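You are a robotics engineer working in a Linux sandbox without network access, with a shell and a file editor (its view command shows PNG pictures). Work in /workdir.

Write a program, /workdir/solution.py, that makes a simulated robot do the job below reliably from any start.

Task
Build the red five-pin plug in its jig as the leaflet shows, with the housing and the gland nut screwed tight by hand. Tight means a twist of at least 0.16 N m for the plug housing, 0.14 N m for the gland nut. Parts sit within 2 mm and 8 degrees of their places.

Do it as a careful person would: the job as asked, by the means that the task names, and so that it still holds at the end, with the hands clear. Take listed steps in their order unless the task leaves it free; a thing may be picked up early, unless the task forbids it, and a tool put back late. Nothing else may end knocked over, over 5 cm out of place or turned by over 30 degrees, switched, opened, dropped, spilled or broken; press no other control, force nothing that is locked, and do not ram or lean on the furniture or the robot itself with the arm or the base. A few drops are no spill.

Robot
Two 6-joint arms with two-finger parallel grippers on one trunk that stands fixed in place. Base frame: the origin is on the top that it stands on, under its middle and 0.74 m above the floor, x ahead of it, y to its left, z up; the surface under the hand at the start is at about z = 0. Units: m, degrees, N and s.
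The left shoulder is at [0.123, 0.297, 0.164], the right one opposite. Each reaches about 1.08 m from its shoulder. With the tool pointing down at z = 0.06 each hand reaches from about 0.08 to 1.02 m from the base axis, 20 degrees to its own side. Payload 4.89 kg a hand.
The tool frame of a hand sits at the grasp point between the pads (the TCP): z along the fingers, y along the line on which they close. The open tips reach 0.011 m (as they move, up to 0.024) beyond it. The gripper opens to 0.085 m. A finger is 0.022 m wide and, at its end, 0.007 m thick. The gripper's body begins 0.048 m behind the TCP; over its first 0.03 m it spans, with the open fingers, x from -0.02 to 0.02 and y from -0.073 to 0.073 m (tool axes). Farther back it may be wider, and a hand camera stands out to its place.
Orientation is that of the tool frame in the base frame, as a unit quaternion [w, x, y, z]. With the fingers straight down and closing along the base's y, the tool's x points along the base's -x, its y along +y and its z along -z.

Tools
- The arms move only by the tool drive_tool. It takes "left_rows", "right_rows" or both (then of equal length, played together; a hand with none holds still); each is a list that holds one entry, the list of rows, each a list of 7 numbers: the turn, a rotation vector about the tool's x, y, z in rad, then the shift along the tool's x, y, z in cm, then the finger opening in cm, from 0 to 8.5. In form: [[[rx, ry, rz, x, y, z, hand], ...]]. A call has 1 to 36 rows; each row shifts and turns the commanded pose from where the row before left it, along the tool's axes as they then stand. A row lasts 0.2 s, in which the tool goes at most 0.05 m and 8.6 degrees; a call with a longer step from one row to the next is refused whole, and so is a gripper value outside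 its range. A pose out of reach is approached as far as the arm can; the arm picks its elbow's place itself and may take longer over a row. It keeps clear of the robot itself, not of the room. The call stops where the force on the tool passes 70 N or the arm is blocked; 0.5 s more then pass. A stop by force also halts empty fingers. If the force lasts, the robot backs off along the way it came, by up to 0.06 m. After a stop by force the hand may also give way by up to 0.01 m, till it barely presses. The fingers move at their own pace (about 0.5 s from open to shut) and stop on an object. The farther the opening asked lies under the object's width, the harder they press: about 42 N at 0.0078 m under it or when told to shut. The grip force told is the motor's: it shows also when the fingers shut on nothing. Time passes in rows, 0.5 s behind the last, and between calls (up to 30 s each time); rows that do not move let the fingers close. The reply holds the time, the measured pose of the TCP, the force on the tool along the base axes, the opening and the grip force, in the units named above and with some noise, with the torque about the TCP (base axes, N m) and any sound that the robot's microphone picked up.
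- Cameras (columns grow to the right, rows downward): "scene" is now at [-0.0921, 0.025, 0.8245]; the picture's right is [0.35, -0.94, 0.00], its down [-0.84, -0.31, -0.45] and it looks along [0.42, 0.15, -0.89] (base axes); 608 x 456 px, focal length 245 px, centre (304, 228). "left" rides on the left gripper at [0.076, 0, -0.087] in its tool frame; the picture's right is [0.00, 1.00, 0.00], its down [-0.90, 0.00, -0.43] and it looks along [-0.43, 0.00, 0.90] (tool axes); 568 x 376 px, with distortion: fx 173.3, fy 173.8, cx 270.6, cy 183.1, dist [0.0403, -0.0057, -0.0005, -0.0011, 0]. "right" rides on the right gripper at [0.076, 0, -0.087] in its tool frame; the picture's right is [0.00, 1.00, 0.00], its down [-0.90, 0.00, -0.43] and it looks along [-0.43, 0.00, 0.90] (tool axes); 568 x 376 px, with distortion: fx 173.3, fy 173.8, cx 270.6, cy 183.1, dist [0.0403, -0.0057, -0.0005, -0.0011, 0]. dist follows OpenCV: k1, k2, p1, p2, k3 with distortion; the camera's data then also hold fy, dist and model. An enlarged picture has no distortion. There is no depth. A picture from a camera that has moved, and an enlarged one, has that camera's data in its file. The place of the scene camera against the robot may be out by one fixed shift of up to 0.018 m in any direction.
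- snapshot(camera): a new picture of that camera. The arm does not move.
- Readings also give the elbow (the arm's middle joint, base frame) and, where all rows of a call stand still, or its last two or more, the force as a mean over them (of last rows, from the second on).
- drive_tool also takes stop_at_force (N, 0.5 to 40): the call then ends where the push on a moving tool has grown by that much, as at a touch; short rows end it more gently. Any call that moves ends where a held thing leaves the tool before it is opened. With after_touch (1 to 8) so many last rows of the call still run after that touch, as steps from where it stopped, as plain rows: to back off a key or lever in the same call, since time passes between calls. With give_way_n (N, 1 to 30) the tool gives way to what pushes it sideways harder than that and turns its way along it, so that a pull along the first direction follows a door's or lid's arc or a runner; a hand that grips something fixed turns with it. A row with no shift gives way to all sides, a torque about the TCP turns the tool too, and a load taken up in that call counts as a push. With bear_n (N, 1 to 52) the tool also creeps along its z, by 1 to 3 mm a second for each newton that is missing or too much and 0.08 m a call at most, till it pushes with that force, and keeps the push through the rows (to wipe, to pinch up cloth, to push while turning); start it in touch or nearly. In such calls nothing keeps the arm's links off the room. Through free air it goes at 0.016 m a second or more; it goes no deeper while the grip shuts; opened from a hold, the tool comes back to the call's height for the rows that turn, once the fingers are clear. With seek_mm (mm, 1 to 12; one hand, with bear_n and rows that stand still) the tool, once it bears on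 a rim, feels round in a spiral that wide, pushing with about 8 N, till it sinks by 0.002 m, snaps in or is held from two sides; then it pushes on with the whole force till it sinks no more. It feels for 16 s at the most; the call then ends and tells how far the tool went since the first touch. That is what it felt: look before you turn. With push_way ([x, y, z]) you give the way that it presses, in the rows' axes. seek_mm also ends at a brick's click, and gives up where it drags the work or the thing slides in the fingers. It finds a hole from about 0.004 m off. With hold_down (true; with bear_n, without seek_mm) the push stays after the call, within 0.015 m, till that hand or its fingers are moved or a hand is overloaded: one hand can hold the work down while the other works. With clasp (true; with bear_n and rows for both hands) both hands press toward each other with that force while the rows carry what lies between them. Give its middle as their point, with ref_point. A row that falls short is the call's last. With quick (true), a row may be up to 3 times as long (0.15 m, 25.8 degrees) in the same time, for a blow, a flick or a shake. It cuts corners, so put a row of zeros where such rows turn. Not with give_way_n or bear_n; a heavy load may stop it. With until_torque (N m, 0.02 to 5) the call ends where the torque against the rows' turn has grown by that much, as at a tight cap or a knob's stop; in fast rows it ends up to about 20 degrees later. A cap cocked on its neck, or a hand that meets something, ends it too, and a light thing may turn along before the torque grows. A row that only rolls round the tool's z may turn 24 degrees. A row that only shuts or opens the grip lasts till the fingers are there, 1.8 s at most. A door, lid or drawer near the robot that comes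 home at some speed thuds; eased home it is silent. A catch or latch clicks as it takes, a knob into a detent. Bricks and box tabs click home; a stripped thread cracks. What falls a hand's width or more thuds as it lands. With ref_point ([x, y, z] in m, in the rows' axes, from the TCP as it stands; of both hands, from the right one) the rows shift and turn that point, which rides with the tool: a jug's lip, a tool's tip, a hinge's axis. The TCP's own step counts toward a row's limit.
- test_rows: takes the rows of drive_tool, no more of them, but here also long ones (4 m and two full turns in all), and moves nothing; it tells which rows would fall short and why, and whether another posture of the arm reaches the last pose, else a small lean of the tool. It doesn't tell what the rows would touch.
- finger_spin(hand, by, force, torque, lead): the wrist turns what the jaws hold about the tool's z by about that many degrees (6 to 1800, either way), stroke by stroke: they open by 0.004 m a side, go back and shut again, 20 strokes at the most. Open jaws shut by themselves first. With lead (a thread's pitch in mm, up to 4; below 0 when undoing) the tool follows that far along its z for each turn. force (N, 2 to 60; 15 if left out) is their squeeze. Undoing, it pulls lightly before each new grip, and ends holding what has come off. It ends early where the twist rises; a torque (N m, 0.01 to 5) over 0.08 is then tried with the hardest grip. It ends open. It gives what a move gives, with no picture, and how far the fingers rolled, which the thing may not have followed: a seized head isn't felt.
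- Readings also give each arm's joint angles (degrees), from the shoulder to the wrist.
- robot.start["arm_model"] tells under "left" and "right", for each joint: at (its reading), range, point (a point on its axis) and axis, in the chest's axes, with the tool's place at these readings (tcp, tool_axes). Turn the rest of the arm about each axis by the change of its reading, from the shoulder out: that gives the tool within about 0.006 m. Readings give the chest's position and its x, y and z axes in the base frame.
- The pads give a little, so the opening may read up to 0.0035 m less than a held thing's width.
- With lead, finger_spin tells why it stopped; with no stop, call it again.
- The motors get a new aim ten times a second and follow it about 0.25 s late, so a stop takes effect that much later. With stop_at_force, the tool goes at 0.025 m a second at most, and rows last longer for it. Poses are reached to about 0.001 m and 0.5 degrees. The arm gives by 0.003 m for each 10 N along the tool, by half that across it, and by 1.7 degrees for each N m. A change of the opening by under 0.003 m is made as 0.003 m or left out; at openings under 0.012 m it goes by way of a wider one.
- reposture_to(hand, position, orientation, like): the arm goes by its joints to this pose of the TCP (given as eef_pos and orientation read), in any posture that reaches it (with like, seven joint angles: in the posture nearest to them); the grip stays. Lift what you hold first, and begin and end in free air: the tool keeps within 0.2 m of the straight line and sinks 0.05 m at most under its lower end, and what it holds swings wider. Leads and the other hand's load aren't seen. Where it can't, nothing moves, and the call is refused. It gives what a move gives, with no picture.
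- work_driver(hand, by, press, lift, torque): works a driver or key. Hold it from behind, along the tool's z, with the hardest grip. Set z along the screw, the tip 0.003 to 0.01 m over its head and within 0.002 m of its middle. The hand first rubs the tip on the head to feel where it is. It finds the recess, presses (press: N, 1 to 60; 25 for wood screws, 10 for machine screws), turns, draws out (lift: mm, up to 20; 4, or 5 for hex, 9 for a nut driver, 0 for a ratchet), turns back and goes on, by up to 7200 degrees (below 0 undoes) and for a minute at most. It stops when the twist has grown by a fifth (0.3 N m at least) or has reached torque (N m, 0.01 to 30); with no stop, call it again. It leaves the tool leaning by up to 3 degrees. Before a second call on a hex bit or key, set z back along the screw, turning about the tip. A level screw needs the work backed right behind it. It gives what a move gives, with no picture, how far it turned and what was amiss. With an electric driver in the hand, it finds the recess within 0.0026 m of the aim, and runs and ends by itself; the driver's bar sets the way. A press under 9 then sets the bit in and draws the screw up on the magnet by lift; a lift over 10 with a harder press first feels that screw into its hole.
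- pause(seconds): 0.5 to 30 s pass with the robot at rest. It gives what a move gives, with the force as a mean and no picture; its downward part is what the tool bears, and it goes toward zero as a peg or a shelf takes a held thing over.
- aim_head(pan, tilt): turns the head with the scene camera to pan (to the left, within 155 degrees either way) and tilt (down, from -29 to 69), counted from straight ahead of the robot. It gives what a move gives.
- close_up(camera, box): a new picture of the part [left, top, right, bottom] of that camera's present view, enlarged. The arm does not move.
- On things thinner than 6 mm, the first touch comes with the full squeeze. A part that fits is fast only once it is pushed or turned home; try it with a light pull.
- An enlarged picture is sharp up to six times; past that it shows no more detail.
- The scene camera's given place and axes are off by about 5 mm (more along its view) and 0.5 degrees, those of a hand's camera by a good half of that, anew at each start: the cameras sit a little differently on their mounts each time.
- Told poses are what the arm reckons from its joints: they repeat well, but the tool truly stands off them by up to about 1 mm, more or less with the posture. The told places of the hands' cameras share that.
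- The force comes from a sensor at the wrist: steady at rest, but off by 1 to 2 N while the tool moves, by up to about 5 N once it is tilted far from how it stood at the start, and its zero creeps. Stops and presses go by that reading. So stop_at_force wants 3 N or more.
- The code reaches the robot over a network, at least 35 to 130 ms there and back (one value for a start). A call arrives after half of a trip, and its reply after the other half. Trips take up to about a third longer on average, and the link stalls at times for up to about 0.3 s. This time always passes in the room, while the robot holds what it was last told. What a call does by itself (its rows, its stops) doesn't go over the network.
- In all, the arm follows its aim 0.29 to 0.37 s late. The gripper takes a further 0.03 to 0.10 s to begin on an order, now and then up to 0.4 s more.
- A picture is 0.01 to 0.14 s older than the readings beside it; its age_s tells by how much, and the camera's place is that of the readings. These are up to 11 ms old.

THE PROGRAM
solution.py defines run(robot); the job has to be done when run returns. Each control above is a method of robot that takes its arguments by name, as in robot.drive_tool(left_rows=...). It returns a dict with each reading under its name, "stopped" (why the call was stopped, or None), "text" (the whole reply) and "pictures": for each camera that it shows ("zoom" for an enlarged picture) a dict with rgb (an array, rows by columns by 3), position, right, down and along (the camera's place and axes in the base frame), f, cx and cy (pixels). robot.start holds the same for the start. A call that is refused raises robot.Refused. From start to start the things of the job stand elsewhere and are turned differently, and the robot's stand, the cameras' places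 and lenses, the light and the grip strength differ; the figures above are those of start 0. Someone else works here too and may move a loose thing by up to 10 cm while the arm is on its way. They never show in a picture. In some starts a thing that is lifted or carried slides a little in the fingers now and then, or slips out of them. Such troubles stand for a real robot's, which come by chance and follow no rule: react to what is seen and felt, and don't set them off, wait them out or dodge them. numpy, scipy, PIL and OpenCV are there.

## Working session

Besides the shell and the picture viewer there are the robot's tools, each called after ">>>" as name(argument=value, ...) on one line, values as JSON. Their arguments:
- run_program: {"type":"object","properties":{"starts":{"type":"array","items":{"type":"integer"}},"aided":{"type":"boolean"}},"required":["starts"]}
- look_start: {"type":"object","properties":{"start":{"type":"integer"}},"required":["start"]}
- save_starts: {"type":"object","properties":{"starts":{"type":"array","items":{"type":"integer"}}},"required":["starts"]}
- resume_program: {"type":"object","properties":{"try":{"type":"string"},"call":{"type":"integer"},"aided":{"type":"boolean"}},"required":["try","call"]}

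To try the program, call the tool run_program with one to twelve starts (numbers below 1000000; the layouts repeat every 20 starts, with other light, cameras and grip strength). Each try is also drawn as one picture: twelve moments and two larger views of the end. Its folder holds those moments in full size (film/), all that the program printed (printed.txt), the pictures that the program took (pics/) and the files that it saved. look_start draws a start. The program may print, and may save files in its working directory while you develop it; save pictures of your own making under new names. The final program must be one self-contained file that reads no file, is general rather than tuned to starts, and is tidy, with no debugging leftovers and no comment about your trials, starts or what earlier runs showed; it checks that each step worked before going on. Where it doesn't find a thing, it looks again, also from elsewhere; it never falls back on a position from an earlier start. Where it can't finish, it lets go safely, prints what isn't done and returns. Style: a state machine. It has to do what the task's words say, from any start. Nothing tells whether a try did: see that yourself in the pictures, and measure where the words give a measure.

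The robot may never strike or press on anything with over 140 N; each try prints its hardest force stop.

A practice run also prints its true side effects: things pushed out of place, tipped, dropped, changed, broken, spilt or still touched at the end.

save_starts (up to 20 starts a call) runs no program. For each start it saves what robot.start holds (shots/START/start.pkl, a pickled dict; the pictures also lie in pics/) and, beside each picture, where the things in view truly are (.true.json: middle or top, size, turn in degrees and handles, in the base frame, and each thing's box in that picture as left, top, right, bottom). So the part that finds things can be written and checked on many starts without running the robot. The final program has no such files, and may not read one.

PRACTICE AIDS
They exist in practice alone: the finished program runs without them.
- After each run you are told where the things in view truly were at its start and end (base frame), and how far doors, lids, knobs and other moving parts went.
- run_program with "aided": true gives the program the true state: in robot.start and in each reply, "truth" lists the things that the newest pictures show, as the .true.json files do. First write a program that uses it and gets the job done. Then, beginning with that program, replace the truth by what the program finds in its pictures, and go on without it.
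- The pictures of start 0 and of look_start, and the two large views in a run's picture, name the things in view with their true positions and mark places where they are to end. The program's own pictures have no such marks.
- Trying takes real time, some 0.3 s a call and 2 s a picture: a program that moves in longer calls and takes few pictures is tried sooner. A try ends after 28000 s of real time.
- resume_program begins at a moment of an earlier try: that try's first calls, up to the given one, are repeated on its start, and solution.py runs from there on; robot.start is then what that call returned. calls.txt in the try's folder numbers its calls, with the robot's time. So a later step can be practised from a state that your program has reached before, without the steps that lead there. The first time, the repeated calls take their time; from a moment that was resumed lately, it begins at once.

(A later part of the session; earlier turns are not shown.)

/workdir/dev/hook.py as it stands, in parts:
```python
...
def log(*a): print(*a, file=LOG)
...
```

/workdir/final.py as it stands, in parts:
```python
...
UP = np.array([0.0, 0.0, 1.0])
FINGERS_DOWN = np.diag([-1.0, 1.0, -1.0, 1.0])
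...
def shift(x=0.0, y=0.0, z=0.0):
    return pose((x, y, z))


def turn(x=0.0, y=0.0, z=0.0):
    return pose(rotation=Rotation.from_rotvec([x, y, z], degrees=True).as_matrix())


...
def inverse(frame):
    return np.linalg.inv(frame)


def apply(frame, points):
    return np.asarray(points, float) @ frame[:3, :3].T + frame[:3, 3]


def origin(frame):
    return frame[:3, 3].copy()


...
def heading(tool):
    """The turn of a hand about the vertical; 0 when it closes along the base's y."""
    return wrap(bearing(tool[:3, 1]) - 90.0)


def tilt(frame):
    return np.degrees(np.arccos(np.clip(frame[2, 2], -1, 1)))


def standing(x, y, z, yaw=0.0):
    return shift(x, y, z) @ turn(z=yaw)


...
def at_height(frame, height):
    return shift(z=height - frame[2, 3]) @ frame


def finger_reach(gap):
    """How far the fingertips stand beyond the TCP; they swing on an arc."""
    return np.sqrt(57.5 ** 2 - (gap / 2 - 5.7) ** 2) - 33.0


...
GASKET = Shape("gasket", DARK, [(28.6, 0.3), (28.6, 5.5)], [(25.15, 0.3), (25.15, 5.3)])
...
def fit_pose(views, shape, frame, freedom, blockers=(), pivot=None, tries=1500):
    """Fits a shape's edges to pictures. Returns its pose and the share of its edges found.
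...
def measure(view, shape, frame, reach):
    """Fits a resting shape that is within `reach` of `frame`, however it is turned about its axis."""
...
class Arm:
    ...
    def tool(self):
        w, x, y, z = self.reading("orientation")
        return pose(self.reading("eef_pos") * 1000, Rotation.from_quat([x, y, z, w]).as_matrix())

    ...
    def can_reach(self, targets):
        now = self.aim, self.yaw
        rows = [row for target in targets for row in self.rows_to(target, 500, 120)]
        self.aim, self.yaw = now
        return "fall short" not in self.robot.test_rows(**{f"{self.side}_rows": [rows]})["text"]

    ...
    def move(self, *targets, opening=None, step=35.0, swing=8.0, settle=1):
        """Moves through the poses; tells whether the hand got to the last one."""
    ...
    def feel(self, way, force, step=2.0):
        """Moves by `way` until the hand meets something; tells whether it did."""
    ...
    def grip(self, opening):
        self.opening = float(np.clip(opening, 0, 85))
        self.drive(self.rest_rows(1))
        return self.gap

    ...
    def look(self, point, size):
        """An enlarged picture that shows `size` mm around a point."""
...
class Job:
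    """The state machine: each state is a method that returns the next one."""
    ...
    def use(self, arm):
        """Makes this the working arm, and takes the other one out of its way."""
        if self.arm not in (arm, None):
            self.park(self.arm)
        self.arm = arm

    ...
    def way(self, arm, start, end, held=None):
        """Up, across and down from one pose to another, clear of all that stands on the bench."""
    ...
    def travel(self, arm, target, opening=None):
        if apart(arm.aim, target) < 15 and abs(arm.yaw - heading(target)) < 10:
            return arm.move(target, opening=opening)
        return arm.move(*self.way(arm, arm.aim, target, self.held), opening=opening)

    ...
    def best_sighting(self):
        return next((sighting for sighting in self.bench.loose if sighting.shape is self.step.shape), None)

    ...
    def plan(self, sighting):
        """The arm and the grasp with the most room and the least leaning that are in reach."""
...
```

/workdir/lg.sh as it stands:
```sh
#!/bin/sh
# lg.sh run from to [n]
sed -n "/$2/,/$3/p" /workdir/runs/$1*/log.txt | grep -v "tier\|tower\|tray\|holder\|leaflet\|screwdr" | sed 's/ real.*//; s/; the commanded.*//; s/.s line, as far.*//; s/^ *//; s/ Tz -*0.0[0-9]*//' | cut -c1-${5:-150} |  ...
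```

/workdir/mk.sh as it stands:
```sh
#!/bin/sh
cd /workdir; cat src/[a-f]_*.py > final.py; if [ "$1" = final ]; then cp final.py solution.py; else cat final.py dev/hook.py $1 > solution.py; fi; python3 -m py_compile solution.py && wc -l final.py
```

```bash
cd /workdir && ./lg.sh 019_start0 '^SEARCH .gasket' 'GIVE' 200 130 | grep -v "test " | head -70; ./lg.sh 019_start15 '^SEARCH .gasket' 'GIVE' 200 130 | grep -v "test " | grep "plan\|gap [0-9]\.\|TRUE" | head -30
```

```text
SEARCH [gasket] #73
APPROACH [gasket] #73
plan left heading 0 lean 15
#79 125s drive l [235.  392.4 100. ] gap 85.3 F [-1.3, -0.1, -0.1]  
picture p021 at [232.5 367.3   6.9]
seen gasket 2.17 [234.1 366.8   4. ] yaw 0.0 tilt 0.0
PICK [gasket] #80
#81 127s drive l [236.7 391.9 100.1] gap 19.1 F [-1.5, -0.2, 0.0]  
#82 131s drive l [236.7 392.2  33.3] gap 19.1 F [-1.2, -0.3, 0.3]  
#83 132s drive l [237.6 392.4  35.5] gap 0.0 F [-0.9, 0.1, 6.6]  
#84 134s drive l [237.6 392.4  35.7] gap 20.0 F [-1.3, -0.4, -0.6]  
#85 135s drive l [236.3 391.9 100.1] gap 20.0 F [-1.2, -0.1, -0.2]  
APPROACH [gasket] #85
plan left heading 0 lean 15
#93 137s drive l [236.3 391.9 100. ] gap 84.7 F [-1.4, -0.2, -0.4]  
picture p022 at [234.1 366.8   6.9]
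TRUE gasket [240. 365.   7.] yaw -87.0 tilt 0 [0.004, 0.01]
seen gasket 2.09 [239.7 364.9   4. ] yaw 0.0 tilt 0.0
APPROACH [gasket] #94
plan left heading 0 lean 15
#104 140s drive l [242.6 390.   99.9] gap 84.7 F [-1.9, -0.4, -0.2]  
picture p023 at [239.7 364.9   6.9]
seen gasket 2.16 [240. 365.   4.] yaw 0.0 tilt 0.0
PICK [gasket] #105
#106 143s drive l [242.6 390.   99.8] gap 19.7 F [-1.8, -0.2, -0.2]  
#107 147s drive l [242.6 390.1  33. ] gap 19.7 F [-1.3, -0.5, 0.5]  
#108 148s drive l [242.7 390.1  33.2] gap 2.9 F [-1.1, -0.2, 1.0]  
#109 149s drive l [242.7 390.1  33.2] gap 20.0 F [-1.1, 0.0, 0.0]  
#110 150s drive l [242.3 389.9 100. ] gap 20.0 F [-1.6, 0.0, -0.9]  
APPROACH [gasket] #110
plan left heading 0 lean 15
#120 153s drive l [242.3 389.9 100. ] gap 84.7 F [-1.4, 0.0, -0.7]  
picture p024 at [240.  365.    6.9]
TRUE gasket [242. 364.   7.] yaw -82.0 tilt 0 [0.004, 0.01]
seen gasket 2.14 [241.9 363.5   4. ] yaw 0.0 tilt 0.0
PICK [gasket] #121
#122 155s drive l [244.3 388.5  99.9] gap 19.7 F [-1.5, 0.0, -0.4]  
#123 159s drive l [244.3 388.7  33.2] gap 19.7 F [-1.2, -0.6, 0.5]  
#124 160s drive l [244.4 388.8  33.3] gap 2.9 F [-0.8, 0.0, 0.6]  
#125 161s drive l [244.3 388.8  33.2] gap 20.0 F [-1.3, -0.3, 0.1]  
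#126 162s drive l [243.8 388.6  99.6] gap 20.0 F [-0.8, -0.2, -0.5]  
APPROACH [gasket] #126
plan left heading 0 lean 15
#136 165s drive l [243.8 388.6  99.6] gap 85.3 F [-1.0, 0.0, -0.4]  
picture p025 at [241.9 363.5   6.9]
TRUE gasket [242. 363.   7.] yaw -82.0 tilt 0 [0.004, 0.01]
seen gasket 2.13 [242.3 362.4   4. ] yaw 0.0 tilt 0.0
PICK [gasket] #137
#138 167s drive l [244.4 387.7  99.6] gap 19.1 F [-1.5, -0.1, -0.2]  
#139 171s drive l [244.7 387.6  33.1] gap 19.1 F [-1.3, 0.0, 0.5]  
#140 173s drive l [244.7 387.6  33.1] gap 3.2 F [-0.8, 0.0, 0.3]  
#141 174s drive l [244.7 387.6  33.1] gap 20.0 F [-1.0, 0.1, 0.3]  
#142 175s drive l [244.7 387.5  99.8] gap 20.0 F [-1.2, 0.0, -0.5]  
APPROACH [gasket] #142
plan left heading 0 lean 15
#153 178s drive l [244.7 387.5  99.7] gap 85.3 F [-1.2, 0.3, -0.8]  
picture p026 at [242.3 362.4   6.9]
TRUE gasket [244. 361.   7.] yaw -79.0 tilt 0 [0.004, 0.01]
seen gasket 2.13 [244.1 361.    4. ] yaw 0.0 tilt 0.0
PICK [gasket] #154
#155 180s drive l [246.5 386.1  99.6] gap 19.1 F [-1.4, 0.3, -0.3]  
#156 184s drive l [247.  386.5  33. ] gap 19.1 F [-1.2, 0.3, 0.6]  
#157 185s drive l [247.6 386.8  35.3] gap 0.0 F [-1.0, 0.5, 7.5]  
#158 186s drive l [247.6 386.8  35.5] gap 20.0 F [-1.4, -0.2, 0.1]  
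#159 188s drive l [246.4 386.4 100.3] gap 20.0 F [-0.9, -0.1, -0.1]  
APPROACH [gasket] #159
plan left heading 0 lean 15
#171 191s drive l [246.4 386.4 100.2] gap 84.7 F [-1.3, -0.2, -0.2]  
picture p027 at [244.1 361.    6.9]
TRUE gasket [256. 361.   7.] yaw -51.0 tilt 0 [0.004, 0.01]
plan left heading 0 lean 0
#79 147s drive l [121.3 170.5  33.5] gap 0.0 F [-1.2, 0.1, 6.6]  
plan left heading 0 lean 0
TRUE gasket [120. 145.   7.] yaw -102.0 tilt 0 [0.004, 0.01]
#87 159s drive l [119.8 169.4  33.6] gap 0.0 F [-1.6, 0.8, 6.9]  
plan left heading 0 lean 0
TRUE gasket [121. 144.   7.] yaw -100.0 tilt 0 [0.004, 0.01]
TRUE gland nut [136. 231.  17.] yaw -99.0 tilt 0 [0.004, 0.029]
#95 172s drive l [121.1 168.7  33.7] gap 0.0 F [-1.5, 1.2, 7.5]  
plan left heading 0 lean 0
TRUE gasket [121. 143.   7.] yaw -101.0 tilt 0 [0.004, 0.01]
#103 185s drive l [120.  168.3  33.6] gap 0.0 F [-1.8, 1.4, 7.6]  
plan left heading 0 lean 0
TRUE gasket [122. 142.   7.] yaw -100.0 tilt 0 [0.004, 0.01]
#111 198s drive l [121.  167.1  33.3] gap 0.0 F [-1.8, 1.0, 8.4]  
plan left heading 0 lean 0
#119 216s drive l [121.4 166.4  33.6] gap 0.0 F [-1.3, 0.8, 7.9]  
plan left heading 0 lean 0
TRUE gasket [121. 141.   7.] yaw -103.0 tilt 0 [0.004, 0.01]
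#127 228s drive l [120.5 165.5  33.6] gap 0.0 F [-1.5, 0.6, 8.7]  
plan left heading 0 lean 0
TRUE gasket [122. 138.   7.] yaw -101.0 tilt 0 [0.004, 0.01]
#135 241s drive l [121.1 163.1  33.7] gap 0.0 F [-1.9, 0.9, 7.4]  
plan left heading 0 lean 0
TRUE gasket [121. 138.   7.] yaw -102.0 tilt 0 [0.004, 0.01]
TRUE plug housing [217. 215.  36.] yaw -99.0 tilt 0 [0.004, 0.067]
```

```bash
cd /workdir && grep -l "gasket" -r runs/00[3-9]*/calls.txt runs/01[0-3]*/calls.txt 2>/dev/null; ls runs/00*/ | grep -i gasket; sed -n 20,40p dev/e5.py | cut -c1-220; for r in runs/00[4-9]*; do ls $r | grep -i "gask\|^g[0-9]" | tr '\n' ' '; echo $r; done
```

```text
gasket0.pkl
gasket0.png
gasket_own.pkl
gasket_own.png
gasket_pre.pkl
gasket_pre.png
gasket_side.pkl
gasket_side.png
gasket_under.pkl
gasket_under.png
            b.grip(h,g)
            b.move(h,[*xy,.15],down(yaw),step=.02)
            b.move(h,P+[0,0,z],down(-90*sg),still=2)
            b.zoom(h,P+[0,0,.025],.09,name+'_own')
            b.move(o,P+[0,-.07*sg,.076+.025],Ro,still=2)
            b.zoom(o,P+[0,0,.03],.08,name+'_side')
            b.move(o,P+[0,-.08*sg,.076-.09],Ro,still=2)
            b.zoom(o,P+[0,0,.02],.07,name+'_under')
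            b.move(o,[.3,-.2*sg,.25],Ro)
            b.move(h,[*xy,.15],down(yaw))
            b.move(h,[*xy,z+.0003],down(yaw),step=.01,still=1)
            b.grip(h,min(.085,w+.016))
            b.move(h,[*xy,.15],down(yaw),step=.02)
        b.move(o,[.3,-.3*sg,.25],down(90*sg)); b.move(o,[.3,-.3*sg,.25],down())
        b.move(h,[.3,.3*sg,.25],down())
runs/004_start2
runs/005_start2
runs/006_start2
gasket_own.pkl gasket_own.png gasket_pre.pkl gasket_pre.png gasket_side.pkl gasket_side.png gasket_under.pkl gasket_under.png runs/007_start2
runs/008_start2
g0.pkl g0.png g1.pkl g1.png g2.pkl g2.png g3.pkl g3.png g4.pkl g4.png g5.pkl g5.png g6.pkl g6.png runs/009_start2
```

```bash
cd /workdir && python3 -c "
import cv2,numpy as np
a=[cv2.imread('runs/007_start2/gasket_%s.png'%n) for n in ('pre','own','side','under')]+[cv2.imread('runs/009_start2/g%d.png'%n) for n in (1,2)]
a=[cv2.resize(x,(568,376)) for x in a]
cv2.imwrite('v.png',np.vstack([np.hstack(a[:2]),np.hstack(a[2:4]),np.hstack(a[4:])]))"; grep -n "gap\|hand" runs/007_start2/printed.txt | sed -n 1,5p | cut -c1-200
```

```text
1:move left [0.6296 0.0336 0.38  ] err [ 0.   0.1 -0.2] [-0.1 -0.1  0. ] F [-0.1, 0.5, -0.8] gap 0.0851 None
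2:move right [ 0.6529 -0.4279  0.38  ] err [-0.1  0.2  0.3] [-0.1 -0.2  0. ] F [-0.1, 0.2, 0.1] gap 0.0851 None
3:move left [0.3  0.3  0.38] err [-0.1 -0.1 -1. ] [-0.2 -0.2  0. ] F [-0.1, 0.9, -0.1] gap 0.0851 None
4:move right [ 0.3  -0.3   0.38] err [-0.8  0.1  0.4] [-0.1 -0.2  0. ] F [1.3, -0.2, 0.5] gap 0.0851 None
5:move left [0.3  0.25 0.25] err [-0.1  0.4 -0.4] [0.1 0.1 0. ] F [0.0, 0.9, -0.1] gap 0.0851 None
```

View /workdir/v.png

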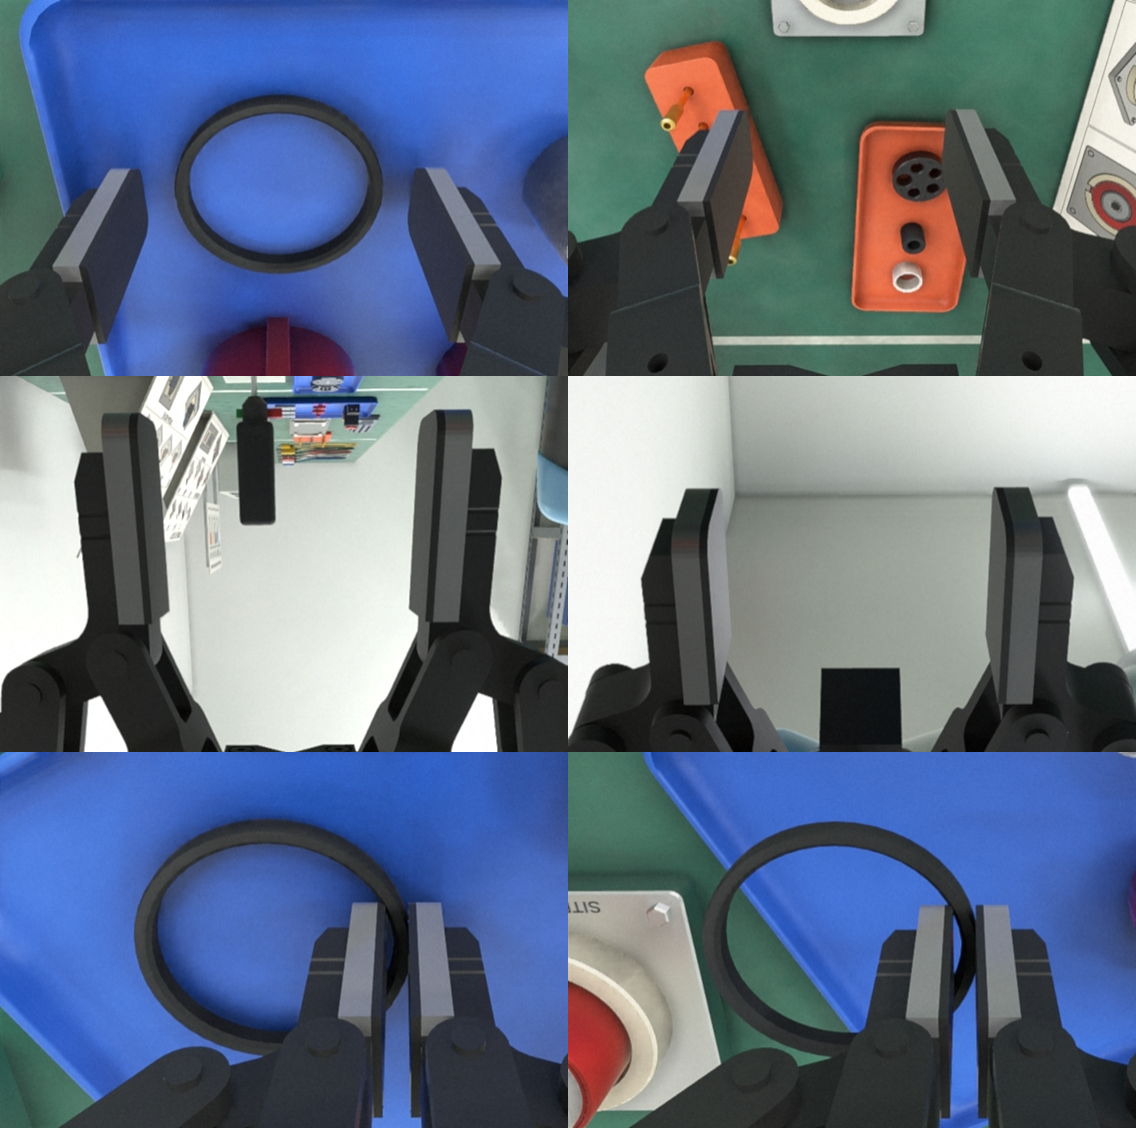

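```bash
cd /workdir && cat > dev/g1.py <<'EOF'

def gasket_test(self):
    arm = self.left; self.use(arm)
    self.todo.pop(0)
    s = self.best_sighting(); frame = home = s.frame
    _, g0 = self.plan(s)
    t0 = frame @ g0; lean0 = round(180 - tilt(t0)); side = np.sign(origin(inverse(t0) @ frame)[1]) * -1
    yaw = heading(t0); log('BASE', yaw, lean0, side)
    V = [(0, 1.6, 0, 0, 25.3), (0, 1.0, 0, 0, 25.3), (0, .5, 0, 0, 25.3), (0, 1.0, 3, 0, 25.3), (0, 1.6, 3, 0, 25.3)] if lean0 == 0 else []
    V += [(15, .6, 0, 5, 26.3), (15, .6, 0, 7, 26.3), (30, .6, 0, 7, 26.6), (30, .6, 0, 9, 26.6), (30, 1.2, 0, 8, 26.6), (45, .6, 0, 8, 26.6), (45, .6, 0, 10, 26.6), (8, .6, 0, 2, 25.6)]
    for pitch, tips, squeeze, along, aside in V:
        def tool_at(frame, tips):
            h = tips + (11 - along) * np.sin(np.radians(pitch))
            return standing(*origin(frame), yaw) @ shift(0, side * aside, h) @ turn(y=pitch) @ shift(-along, 0, finger_reach(5.5)) @ FINGERS_DOWN
        hover = at_height(tool_at(frame, 0), 100)
        if not arm.can_reach([*self.way(arm, arm.aim, hover), tool_at(frame, -3)]): log('RESULT', pitch, 'unreachable'); continue
        self.travel(arm, hover, opening=85)
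        v = arm.look(origin(frame), 120); frame, sup = measure(v, GASKET, frame, 8); frame, sup = measure(v, GASKET, frame, 2)
        arm.move(tool_at(frame, 30), opening=19, settle=0); arm.move(tool_at(frame, 9), step=10, settle=0)
        touched = arm.feel(-13 * UP, 3, step=1.2)
        dz = arm.tool[2, 3] - tool_at(frame, 0)[2, 3]
        arm.move(shift(z=tips) @ arm.aim); dz2 = arm.tool[2, 3] - tool_at(frame, 0)[2, 3]
        gap = arm.grip(squeeze); dz3 = arm.tool[2, 3] - tool_at(frame, 0)[2, 3]
        low = arm.aim; held = inverse(arm.tool) @ frame
        if gap > 1:
            arm.move(shift(z=90) @ low, shift(30, 0, 90) @ low, shift(z=90) @ low, settle=2)
            v = arm.look(origin(arm.tool @ held), 90); t = [t for t in G['now'] if t['name'] == 'gasket']
            f, sup = fit_pose([v], GASKET, arm.tool @ held, [5, 2, 4, 8, 10, 0], tries=4000)
            log('RESULT', (pitch, tips, squeeze, along), 'touch %s %.1f %.1f %.1f gap %.1f %.1f' % (touched, dz, dz2, dz3, gap, arm.gap), 'off', np.array(t[0]['centre']) * 1000 - apply(arm.tool @ held, 3 * UP) if t else None, t[0].get('tilt') if t else None, 'fit tilt %.1f sup %.2f' % (tilt(f), sup), v.id)
            back = shift(*(origin(home) - origin(frame))) @ low
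            arm.move(shift(z=90) @ back, shift(z=12) @ back, shift(z=1) @ back, step=15); frame = home
        else: log('RESULT', (pitch, tips, squeeze, along), 'touch %s %.1f %.1f %.1f gap %.1f' % (touched, dz, dz2, dz3, gap), 'FAILED')
        arm.grip(16); arm.move(at_height(arm.aim, 100), settle=0)
Job.search = gasket_test
EOF
./mk.sh dev/g1.py
```

```text
1186 final.py
```

>>> run_program(starts=[0,2,15,13], aided=true)

```text
start 0: the program ran to its end; ended at 93 s after 58 calls; force stops 0; side effects: none; picture: runs/020_start0/film.png
truly, at the start (base frame, m): plug shroud middle [0.316, 0.352, 0.031], turned -99.0 degrees; pin retainer middle [0.373, -0.035, 0.01], turned -78.0 degrees; gasket middle [0.234, 0.367, 0.007], turned -99.0 degrees; cable seal middle [0.386, -0.099, 0.013], turned -78.0 degrees; clamp ring middle [0.397, -0.149, 0.01], turned -78.0 degrees; plug housing middle [0.329, 0.436, 0.036], turned -99.0 degrees; gland nut middle [0.248, 0.453, 0.017], turned -99.0 degrees; five-pin plug leaflet middle [0.588, 0.102, 0.133], turned -94.0 degrees; gland tray middle [0.384, -0.089, 0.007], turned -78.0 degrees; housing tray middle [0.282, 0.401, 0.007], turned -99.0 degrees
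truly, at the end (base frame, m): plug shroud middle [0.316, 0.352, 0.031], turned -99.0 degrees; pin retainer middle [0.373, -0.035, 0.01], turned -78.0 degrees; gasket middle [0.234, 0.367, 0.007], turned -99.0 degrees; cable seal middle [0.386, -0.099, 0.013], turned -78.0 degrees; clamp ring middle [0.397, -0.149, 0.01], turned -78.0 degrees; thick earth pin middle [0.135, 0.109, 0.038], turned -76.0 degrees; thin pin middle [0.12, 0.167, 0.038], turned -76.0 degrees; thin pin middle [0.128, 0.138, 0.038], turned -76.0 degrees; thin pin middle [0.143, 0.08, 0.038], turned -76.0 degrees; thin pin middle [0.15, 0.05, 0.038], turned -76.0 degrees; plug housing middle [0.329, 0.436, 0.036], turned -99.0 degrees; gland nut middle [0.248, 0.453, 0.017], turned -99.0 degrees; housing tray middle [0.282, 0.401, 0.007], turned -99.0 degrees; scorched tier middle [0.38, -0.39, 0.021], turned -90.0 degrees; gland tray middle [0.384, -0.089, 0.007], turned -78.0 degrees; tower lid middle [0.275, -0.39, 0.007], turned -90.0 degrees
   for place in self.placings(arm, held)[:1]:
                 ~~~~~~~~~~~~~^^^^^^^^^^^
  File "solution.py", line 998, in placings
    seat = self.seat(arm)
  File "solution.py", line 871, in seat
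    base = [frame for shape, frame in self.assembly(arm) if shape is step.base][0]
           ~~~~~~~~~~~~~~~~~~~~~~~~~~~~~~~~~~~~~~~~~~~~~~~~~~~~~~~~~~~~~~~~~~~~^^^
IndexError: list index out of range

real 158 s, pictures 17

start 2: the program ran to its end; ended at 93 s after 58 calls; force stops 0; side effects: none; picture: runs/020_start2/film.png
truly, at the start (base frame, m): plug shroud middle [0.292, 0.161, 0.031], turned -63.0 degrees; pin retainer middle [0.358, -0.177, 0.01], turned -92.0 degrees; gasket middle [0.218, 0.124, 0.007], turned -63.0 degrees; cable seal middle [0.355, -0.242, 0.013], turned -92.0 degrees; clamp ring middle [0.354, -0.294, 0.01], turned -92.0 degrees; thick earth pin middle [0.202, -0.145, 0.038], turned -78.0 degrees; plug housing middle [0.253, 0.236, 0.036], turned -63.0 degrees; gland nut middle [0.178, 0.202, 0.017], turned -63.0 degrees; five-pin plug leaflet middle [0.579, -0.029, 0.133], turned -92.0 degrees; tower leaflet middle [0.614, -0.78, 0.133], turned -90.0 degrees
truly, at the end (base frame, m): plug shroud middle [0.292, 0.161, 0.031], turned -63.0 degrees; pin retainer middle [0.358, -0.177, 0.01], turned -92.0 degrees; gasket middle [0.218, 0.124, 0.007], turned -63.0 degrees; cable seal middle [0.355, -0.242, 0.013], turned -92.0 degrees; clamp ring middle [0.354, -0.294, 0.01], turned -92.0 degrees; thick earth pin middle [0.202, -0.145, 0.038], turned -78.0 degrees; thin pin middle [0.189, -0.086, 0.038], turned -78.0 degrees; thin pin middle [0.196, -0.115, 0.038], turned -78.0 degrees; thin pin middle [0.208, -0.174, 0.038], turned -78.0 degrees; thin pin middle [0.215, -0.203, 0.038], turned -78.0 degrees; plug housing middle [0.253, 0.236, 0.036], turned -63.0 degrees; gland nut middle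 [0.178, 0.202, 0.017], turned -63.0 degrees; housing tray middle [0.236, 0.181, 0.007], turned -63.0 degrees; scorched tier middle [0.38, -0.54, 0.021], turned -90.0 degrees; gland tray middle [0.356, -0.232, 0.007], turned -92.0 degrees; tower lid middle [0.275, -0.54, 0.007], turned -90.0 degrees
truly, parts that move: way bar (green end pushed in: it drives in; red: o slides from -5 (shut) to 5 (open) mm: 5 at the start, 5 to 5 on the way, 5 at the end
   for place in self.placings(arm, held)[:1]:
                 ~~~~~~~~~~~~~^^^^^^^^^^^
  File "solution.py", line 998, in placings
    seat = self.seat(arm)
  File "solution.py", line 871, in seat
    base = [frame for shape, frame in self.assembly(arm) if shape is step.base][0]
           ~~~~~~~~~~~~~~~~~~~~~~~~~~~~~~~~~~~~~~~~~~~~~~~~~~~~~~~~~~~~~~~~~~~~^^^
IndexError: list index out of range

real 153 s, pictures 17

start 15: the program ran to its end; ended at 102 s after 58 calls; force stops 0; side effects: none; picture: runs/020_start15/film.png
truly, at the start (base frame, m): plug shroud middle [0.203, 0.131, 0.031], turned -99.0 degrees; pin retainer middle [0.269, -0.214, 0.01], turned -95.0 degrees; gasket middle [0.122, 0.146, 0.007], turned -99.0 degrees; cable seal middle [0.263, -0.278, 0.013], turned -95.0 degrees; clamp ring middle [0.259, -0.33, 0.01], turned -95.0 degrees; plug housing middle [0.216, 0.215, 0.036], turned -99.0 degrees; gland nut middle [0.136, 0.232, 0.017], turned -99.0 degrees; five-pin plug leaflet middle [0.463, 0.055, 0.133], turned -94.0 degrees; scorched tier middle [0.28, -0.59, 0.021], turned -90.0 degrees; tower leaflet middle [0.514, -0.83, 0.133], turned -90.0 degrees; socket tier middle [0.28, -0.69, 0.021], turned -90.0 degrees; tower lid middle [0.175, -0.59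, 0.007], turned -90.0 degrees; charger tier middle [0.175, -0.69, 0.015], turned -90.0 degrees; gland tray middle [0.264, -0.269, 0.007], turned -95.0 degrees
truly, at the end (base frame, m): plug shroud middle [0.203, 0.131, 0.031], turned -99.0 degrees; pin retainer middle [0.269, -0.214, 0.01], turned -95.0 degrees; gasket middle [0.122, 0.146, 0.007], turned -99.0 degrees; cable seal middle [0.263, -0.278, 0.013], turned -95.0 degrees; clamp ring middle [0.259, -0.33, 0.01], turned -95.0 degrees; thin pin middle [0.147, -0.292, 0.038], turned -76.0 degrees; plug housing middle [0.216, 0.215, 0.036], turned -99.0 degrees; gland nut middle [0.136, 0.232, 0.017], turned -99.0 degrees; housing tray middle [0.17, 0.18, 0.007], turned -99.0 degrees; scorched tier middle [0.28, -0.59, 0.021], turned -90.0 degrees; gland tray middle [0.264, -0.269, 0.007], turned -95.0 degrees; tower lid middle [0.175, -0.59, 0.007], turned -90.0 degrees; five-pin plug leaflet middle [0.463, 0.055, 0.133], turned -94.0 degrees; socket tier middle [0.28, -0.69, 0.021], turned -90.0 degrees; pin holder middle [0.133, -0.234, 0.014], turned -76.0 degrees; charger tier middle [0.175, -0.69, 0.015], turned -90.0 degrees
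truly, parts that move: way bar (green end pushed in: it drives in; red: o slides from -5 (shut) to 5 (open) mm: 5 at the start, 5 to 5 on the way, 5 at the end
   for place in self.placings(arm, held)[:1]:
                 ~~~~~~~~~~~~~^^^^^^^^^^^
  File "solution.py", line 998, in placings
    seat = self.seat(arm)
  File "solution.py", line 871, in seat
    base = [frame for shape, frame in self.assembly(arm) if shape is step.base][0]
           ~~~~~~~~~~~~~~~~~~~~~~~~~~~~~~~~~~~~~~~~~~~~~~~~~~~~~~~~~~~~~~~~~~~~^^^
IndexError: list index out of range

real 165 s, pictures 17

start 13: the program ran to its end; ended at 95 s after 58 calls; force stops 0; side effects: none; picture: runs/020_start13/film.png
truly, at the start (base frame, m): plug shroud middle [0.209, 0.165, 0.031], turned -77.0 degrees; pin retainer middle [0.335, -0.145, 0.01], turned -90.0 degrees; gasket middle [0.128, 0.147, 0.007], turned -77.0 degrees; cable seal middle [0.335, -0.21, 0.013], turned -90.0 degrees; clamp ring middle [0.335, -0.262, 0.01], turned -90.0 degrees; plug housing middle [0.19, 0.247, 0.036], turned -77.0 degrees; gland nut middle [0.109, 0.232, 0.017], turned -77.0 degrees; five-pin plug leaflet middle [0.525, 0.047, 0.133], turned -96.0 degrees; scorched tier middle [0.33, -0.54, 0.021], turned -90.0 degrees; gland tray middle [0.335, -0.2, 0.007], turned -90.0 degrees; socket tier middle [0.33, -0.64, 0.021], turned -90.0 degrees; tower lid middle [0.225, -0.54, 0.007], turned -90.0 degrees; pin holder middle [0.223, -0.21, 0.014], turned -78.0 degrees; charger tier middle [0.225, -0.64, 0.015], turned -90.0 degrees; tower leaflet middle [0.564, -0.78, 0.133], turned -90.0 degrees
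truly, at the end (base frame, m): plug shroud middle [0.209, 0.165, 0.031], turned -77.0 degrees; pin retainer middle [0.335, -0.145, 0.01], turned -90.0 degrees; gasket middle [0.128, 0.147, 0.007], turned -77.0 degrees; cable seal middle [0.335, -0.21, 0.013], turned -90.0 degrees; clamp ring middle [0.335, -0.262, 0.01], turned -90.0 degrees; thick earth pin middle [0.223, -0.21, 0.038], turned -78.0 degrees; thin pin middle [0.211, -0.152, 0.038], turned -78.0 degrees; thin pin middle [0.217, -0.181, 0.038], turned -78.0 degrees; thin pin middle [0.229, -0.24, 0.038], turned -78.0 degrees; thin pin middle [0.235, -0.269, 0.038], turned -78.0 degrees; plug housing middle [0.19, 0.247, 0.036], turned -77.0 degrees; gland nut middle [0.109, 0.232, 0.017], turned -77.0 degrees; housing tray middle [0.16, 0.197, 0.007], turned -77.0 degrees; scorched tier middle [0.33, -0.54, 0.021], turned -90.0 degrees; gland tray middle [0.335, -0.2, 0.007], turned -90.0 degrees; pin holder middle [0.223, -0.21, 0.014], turned -78.0 degrees
   for place in self.placings(arm, held)[:1]:
                 ~~~~~~~~~~~~~^^^^^^^^^^^
  File "solution.py", line 998, in placings
    seat = self.seat(arm)
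  File "solution.py", line 871, in seat
    base = [frame for shape, frame in self.assembly(arm) if shape is step.base][0]
           ~~~~~~~~~~~~~~~~~~~~~~~~~~~~~~~~~~~~~~~~~~~~~~~~~~~~~~~~~~~~~~~~~~~~^^^
IndexError: list index out of range

real 155 s, pictures 17
```

```bash
cd /workdir && sed -i 's/    self.todo.pop(0)/    self.todo.pop(0); self.fitted.append((SHROUD, np.eye(4)))/' dev/g1.py && ./mk.sh dev/g1.py; nproc; free -g | head -2
```

```text
1186 final.py
2
               total        used        free      shared  buff/cache   available
Mem:               3           0           2           0           0           3
```

>>> run_program(starts=[0,2,15], aided=true)

```text
start 0: the program ran to its end; ended at 211 s after 151 calls; force stops 0; side effects: none; picture: runs/021_start0/film.png
truly, at the start (base frame, m): plug shroud middle [0.316, 0.352, 0.031], turned -99.0 degrees; pin retainer middle [0.373, -0.035, 0.01], turned -78.0 degrees; gasket middle [0.234, 0.367, 0.007], turned -99.0 degrees; cable seal middle [0.386, -0.099, 0.013], turned -78.0 degrees; clamp ring middle [0.397, -0.149, 0.01], turned -78.0 degrees; plug housing middle [0.329, 0.436, 0.036], turned -99.0 degrees; gland nut middle [0.248, 0.453, 0.017], turned -99.0 degrees; five-pin plug leaflet middle [0.588, 0.102, 0.133], turned -94.0 degrees; gland tray middle [0.384, -0.089, 0.007], turned -78.0 degrees; housing tray middle [0.282, 0.401, 0.007], turned -99.0 degrees
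truly, at the end (base frame, m): plug shroud middle [0.315, 0.352, 0.031], turned -99.0 degrees; pin retainer middle [0.373, -0.035, 0.01], turned -78.0 degrees; gasket middle [0.232, 0.367, 0.007], turned -100.0 degrees; cable seal middle [0.386, -0.099, 0.013], turned -78.0 degrees; clamp ring middle [0.397, -0.149, 0.01], turned -78.0 degrees; thick earth pin middle [0.135, 0.109, 0.038], turned -76.0 degrees; thin pin middle [0.12, 0.167, 0.038], turned -76.0 degrees; thin pin middle [0.128, 0.138, 0.038], turned -76.0 degrees; thin pin middle [0.143, 0.08, 0.038], turned -76.0 degrees; thin pin middle [0.15, 0.05, 0.038], turned -76.0 degrees; plug housing middle [0.329, 0.436, 0.036], turned -99.0 degrees; gland nut middle [0.248, 0.453, 0.017], turned -99.0 degrees; housing tray middle [0.282, 0.401, 0.007], turned -99.0 degrees; pin holder middle [0.135, 0.109, 0.014], turned -76.0 degrees; scorched tier middle [0.38, -0.39, 0.021], turned -90.0 degrees; gland tray middle [0.384, -0.089, 0.007], turned -78.0 degrees
real 357 s, pictures 31

start 2: the program ran to its end; ended at 312 s after 222 calls; force stops 0; side effects: none; picture: runs/021_start2/film.png
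truly, at the start (base frame, m): plug shroud middle [0.292, 0.161, 0.031], turned -63.0 degrees; pin retainer middle [0.358, -0.177, 0.01], turned -92.0 degrees; gasket middle [0.218, 0.124, 0.007], turned -63.0 degrees; cable seal middle [0.355, -0.242, 0.013], turned -92.0 degrees; clamp ring middle [0.354, -0.294, 0.01], turned -92.0 degrees; thick earth pin middle [0.202, -0.145, 0.038], turned -78.0 degrees; plug housing middle [0.253, 0.236, 0.036], turned -63.0 degrees; gland nut middle [0.178, 0.202, 0.017], turned -63.0 degrees; five-pin plug leaflet middle [0.579, -0.029, 0.133], turned -92.0 degrees; tower leaflet middle [0.614, -0.78, 0.133], turned -90.0 degrees
truly, at the end (base frame, m): plug shroud middle [0.292, 0.161, 0.031], turned -63.0 degrees; pin retainer middle [0.358, -0.177, 0.01], turned -92.0 degrees; gasket middle [0.221, 0.122, 0.007], turned -48.0 degrees; cable seal middle [0.355, -0.242, 0.013], turned -92.0 degrees; clamp ring middle [0.354, -0.294, 0.01], turned -92.0 degrees; thick earth pin middle [0.202, -0.145, 0.038], turned -78.0 degrees; thin pin middle [0.189, -0.086, 0.038], turned -78.0 degrees; thin pin middle [0.196, -0.115, 0.038], turned -78.0 degrees; thin pin middle [0.208, -0.174, 0.038], turned -78.0 degrees; thin pin middle [0.215, -0.203, 0.038], turned -78.0 degrees; plug housing middle [0.253, 0.236, 0.036], turned -63.0 degrees; gland nut middle [0.178, 0.202, 0.017], turned -63.0 degrees; housing tray middle [0.236, 0.181, 0.007], turned -63.0 degrees; pin holder middle [0.202, -0.145, 0.014], turned -78.0 degrees; scorched tier middle [0.38, -0.54, 0.021], turned -90.0 degrees; gland tray middle [0.356, -0.232, 0.007], turned -92.0 degrees
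truly, parts that move: way bar (green end pushed in: it drives in; red: o slides from -5 (shut) to 5 (open) mm: 5 at the start, 5 to 5 on the way, 5 at the end
real 534 s, pictures 41

start 15: the program ran to its end; ended at 347 s after 228 calls; force stops 0; side effects: none; picture: runs/021_start15/film.png
truly, at the start (base frame, m): plug shroud middle [0.203, 0.131, 0.031], turned -99.0 degrees; pin retainer middle [0.269, -0.214, 0.01], turned -95.0 degrees; gasket middle [0.122, 0.146, 0.007], turned -99.0 degrees; cable seal middle [0.263, -0.278, 0.013], turned -95.0 degrees; clamp ring middle [0.259, -0.33, 0.01], turned -95.0 degrees; plug housing middle [0.216, 0.215, 0.036], turned -99.0 degrees; gland nut middle [0.136, 0.232, 0.017], turned -99.0 degrees; five-pin plug leaflet middle [0.463, 0.055, 0.133], turned -94.0 degrees; scorched tier middle [0.28, -0.59, 0.021], turned -90.0 degrees; tower leaflet middle [0.514, -0.83, 0.133], turned -90.0 degrees; socket tier middle [0.28, -0.69, 0.021], turned -90.0 degrees; tower lid middle [0.175, -0.59, 0.007], turned -90.0 degrees; charger tier middle [0.175, -0.69, 0.015], turned -90.0 degrees; gland tray middle [0.264, -0.269, 0.007], turned -95.0 degrees
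truly, at the end (base frame, m): plug shroud middle [0.203, 0.131, 0.031], turned -99.0 degrees; pin retainer middle [0.269, -0.214, 0.01], turned -95.0 degrees; gasket middle [0.126, 0.143, 0.007], turned -94.0 degrees; cable seal middle [0.263, -0.278, 0.013], turned -95.0 degrees; clamp ring middle [0.259, -0.33, 0.01], turned -95.0 degrees; thin pin middle [0.147, -0.292, 0.038], turned -76.0 degrees; plug housing middle [0.216, 0.215, 0.036], turned -99.0 degrees; gland nut middle [0.136, 0.231, 0.017], turned -99.0 degrees; housing tray middle [0.17, 0.18, 0.007], turned -99.0 degrees; five-pin plug leaflet middle [0.463, 0.055, 0.133], turned -94.0 degrees; scorched tier middle [0.28, -0.59, 0.021], turned -90.0 degrees; gland tray middle [0.264, -0.269, 0.007], turned -95.0 degrees; tower lid middle [0.175, -0.59, 0.007], turned -90.0 degrees; socket tier middle [0.28, -0.69, 0.021], turned -90.0 degrees; pin holder middle [0.133, -0.234, 0.014], turned -76.0 degrees; charger tier middle [0.175, -0.69, 0.015], turned -90.0 degrees
truly, parts that move: way bar (green end pushed in: it drives in; red: o slides from -5 (shut) to 5 (open) mm: 5 at the start, 5 to 5 on the way, 5 at the end
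real 628 s, pictures 43
```

```bash
cd /workdir && for s in 0 2 15; do grep -h "RESULT\|BASE\|Error" runs/021_start$s/log.txt | cut -c1-170; done
```

```text
BASE 0.0 15 1.0
RESULT (15, 0.6, 0, 5) touch True -0.2 0.8 0.8 gap 3.5 3.5 off [0.4 0.  0.8] 2 fit tilt 7.7 sup 0.63 19
RESULT (15, 0.6, 0, 7) touch True -0.4 -0.4 1.5 gap 3.2 2.9 off [-0.4  0.   1.8] 6 fit tilt 7.0 sup 0.68 21
RESULT (30, 0.6, 0, 7) touch True -0.5 0.5 0.5 gap 3.2 3.2 off [ 0.2 -0.2  0.8] 1 fit tilt 4.2 sup 0.79 23
RESULT (30, 0.6, 0, 9) touch True -0.2 -0.2 0.4 gap 2.9 2.9 off [-0.6 -0.6  1.4] 0 fit tilt 3.5 sup 0.80 25
RESULT (30, 1.2, 0, 8) touch True -0.4 0.7 0.6 gap 2.9 2.9 off [ 0.1 -0.2  0.7] 1 fit tilt 3.7 sup 0.78 27
RESULT (45, 0.6, 0, 8) touch True -0.4 -0.4 0.5 gap 3.2 3.2 off [1.2 0.3 0.7] 0 fit tilt 5.8 sup 0.67 29
RESULT (45, 0.6, 0, 10) touch True -0.2 -0.2 0.9 gap 3.2 3.2 off [-0.3 -0.1  1. ] 1 fit tilt 4.3 sup 0.67 31
RESULT 8 unreachable
BASE 0.0 0 1.0
RESULT (0, 1.6, 0, 0) touch True 0.2 1.6 1.6 gap 5.5 5.5 off [-0.3 -1.2  1.3] 2 fit tilt 2.1 sup 0.56 19
RESULT (0, 1.0, 0, 0) touch True -0.1 0.8 0.8 gap 5.5 5.5 off [ 0.5 -0.9  0.8] 1 fit tilt 0.9 sup 0.56 21
RESULT (0, 0.5, 0, 0) touch True -0.2 -0.2 0.2 gap 5.5 5.5 off [ 0.1 -0.3  1.1] 2 fit tilt 1.8 sup 0.56 23
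RESULT (0, 1.0, 3, 0) touch True -0.2 1.0 1.0 gap 5.5 5.5 off [ 0.1 -0.3  1.2] 1 fit tilt 1.4 sup 0.56 25
RESULT (0, 1.6, 3, 0) touch True -0.1 1.5 1.5 gap 5.5 5.5 off [-0.2 -0.   1.4] 1 fit tilt 0.9 sup 0.55 27
RESULT (15, 0.6, 0, 5) touch True -0.1 0.7 1.0 gap 4.0 3.3 off [ 2.6 -0.1 -1.5] 9 fit tilt 9.1 sup 0.70 29
RESULT (15, 0.6, 0, 7) touch True -0.1 0.9 1.3 gap 3.3 3.3 off [-0.6 -0.  -0.3] 4 fit tilt 8.6 sup 0.68 31
RESULT (30, 0.6, 0, 7) touch True -0.1 -0.1 1.0 gap 2.9 2.9 off [0.3 0.1 0.9] 0 fit tilt 3.6 sup 0.84 33
RESULT (30, 0.6, 0, 9) touch True -0.2 0.8 0.7 gap 2.9 2.9 off [-0.2 -0.3  1.1] 1 fit tilt 3.8 sup 0.84 35
RESULT (30, 1.2, 0, 8) touch True 0.0 0.8 0.7 gap 2.9 2.9 off [-0.1  0.2  1. ] 1 fit tilt 4.0 sup 0.83 37
RESULT (45, 0.6, 0, 8) touch True 8.2 9.2 9.1 gap 0.0 FAILED
RESULT (45, 0.6, 0, 10) touch True 6.7 7.3 7.3 gap 0.0 FAILED
RESULT (8, 0.6, 0, 2) touch True -0.2 0.9 1.5 gap 4.8 4.0 off [ 3.9 -0.9  0.3] 9 fit tilt 11.9 sup 0.67 41
BASE 0.0 0 1.0
RESULT (0, 1.6, 0, 0) touch True -0.8 1.2 1.2 gap 5.3 5.3 off [-0.4  0.2  0.8] 1 fit tilt 1.8 sup 0.60 19
RESULT (0, 1.0, 0, 0) touch True -0.6 0.3 0.3 gap 5.5 5.5 off [-0.7  0.5  0.8] 1 fit tilt 1.3 sup 0.59 21
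RESULT (0, 0.5, 0, 0) touch True -0.5 -0.5 0.6 gap 5.5 5.5 off [-0.2 -0.1  0.7] 1 fit tilt 1.0 sup 0.58 23
RESULT (0, 1.0, 3, 0) touch True -0.3 0.7 0.6 gap 5.5 5.5 off [-0.3 -0.4  0.1] 1 fit tilt 1.0 sup 0.59 25
RESULT (0, 1.6, 3, 0) touch True -0.6 1.1 1.1 gap 5.5 5.5 off [0.  0.2 0. ] 1 fit tilt 1.1 sup 0.60 27
RESULT (15, 0.6, 0, 5) touch True -0.4 0.6 1.2 gap 3.2 3.2 off [ 1.9  0.4 -0. ] 3 fit tilt 3.8 sup 0.61 29
RESULT (15, 0.6, 0, 7) touch True -0.5 0.4 0.9 gap 3.5 3.2 off [ 0.8 -0.6 -1.2] 6 fit tilt 4.7 sup 0.63 31
RESULT (30, 0.6, 0, 7) touch True -0.6 -0.6 0.1 gap 2.7 2.7 off [1.3 0.4 1. ] 1 fit tilt 3.4 sup 0.80 33
RESULT (30, 0.6, 0, 9) touch True -0.5 0.4 0.2 gap 2.7 2.7 off [0.8 0.1 0.2] 1 fit tilt 3.0 sup 0.78 35
RESULT (30, 1.2, 0, 8) touch True -0.5 0.4 0.4 gap 2.7 2.7 off [1.1 0.1 0.7] 1 fit tilt 3.3 sup 0.79 37
RESULT (45, 0.6, 0, 8) touch True -0.3 -0.3 0.2 gap 3.2 3.2 off [ 0.4 -0.1  0. ] 1 fit tilt 6.7 sup 0.72 39
RESULT (45, 0.6, 0, 10) touch True -0.2 -0.2 0.2 gap 2.7 2.7 off [ 0.3 -0.4 -0.1] 0 fit tilt 5.8 sup 0.73 41
RESULT (8, 0.6, 0, 2) touch True -0.4 0.6 1.4 gap 4.7 4.0 off [ 4.5 -1.5  0.2] 10 fit tilt 9.0 sup 0.65 43
```

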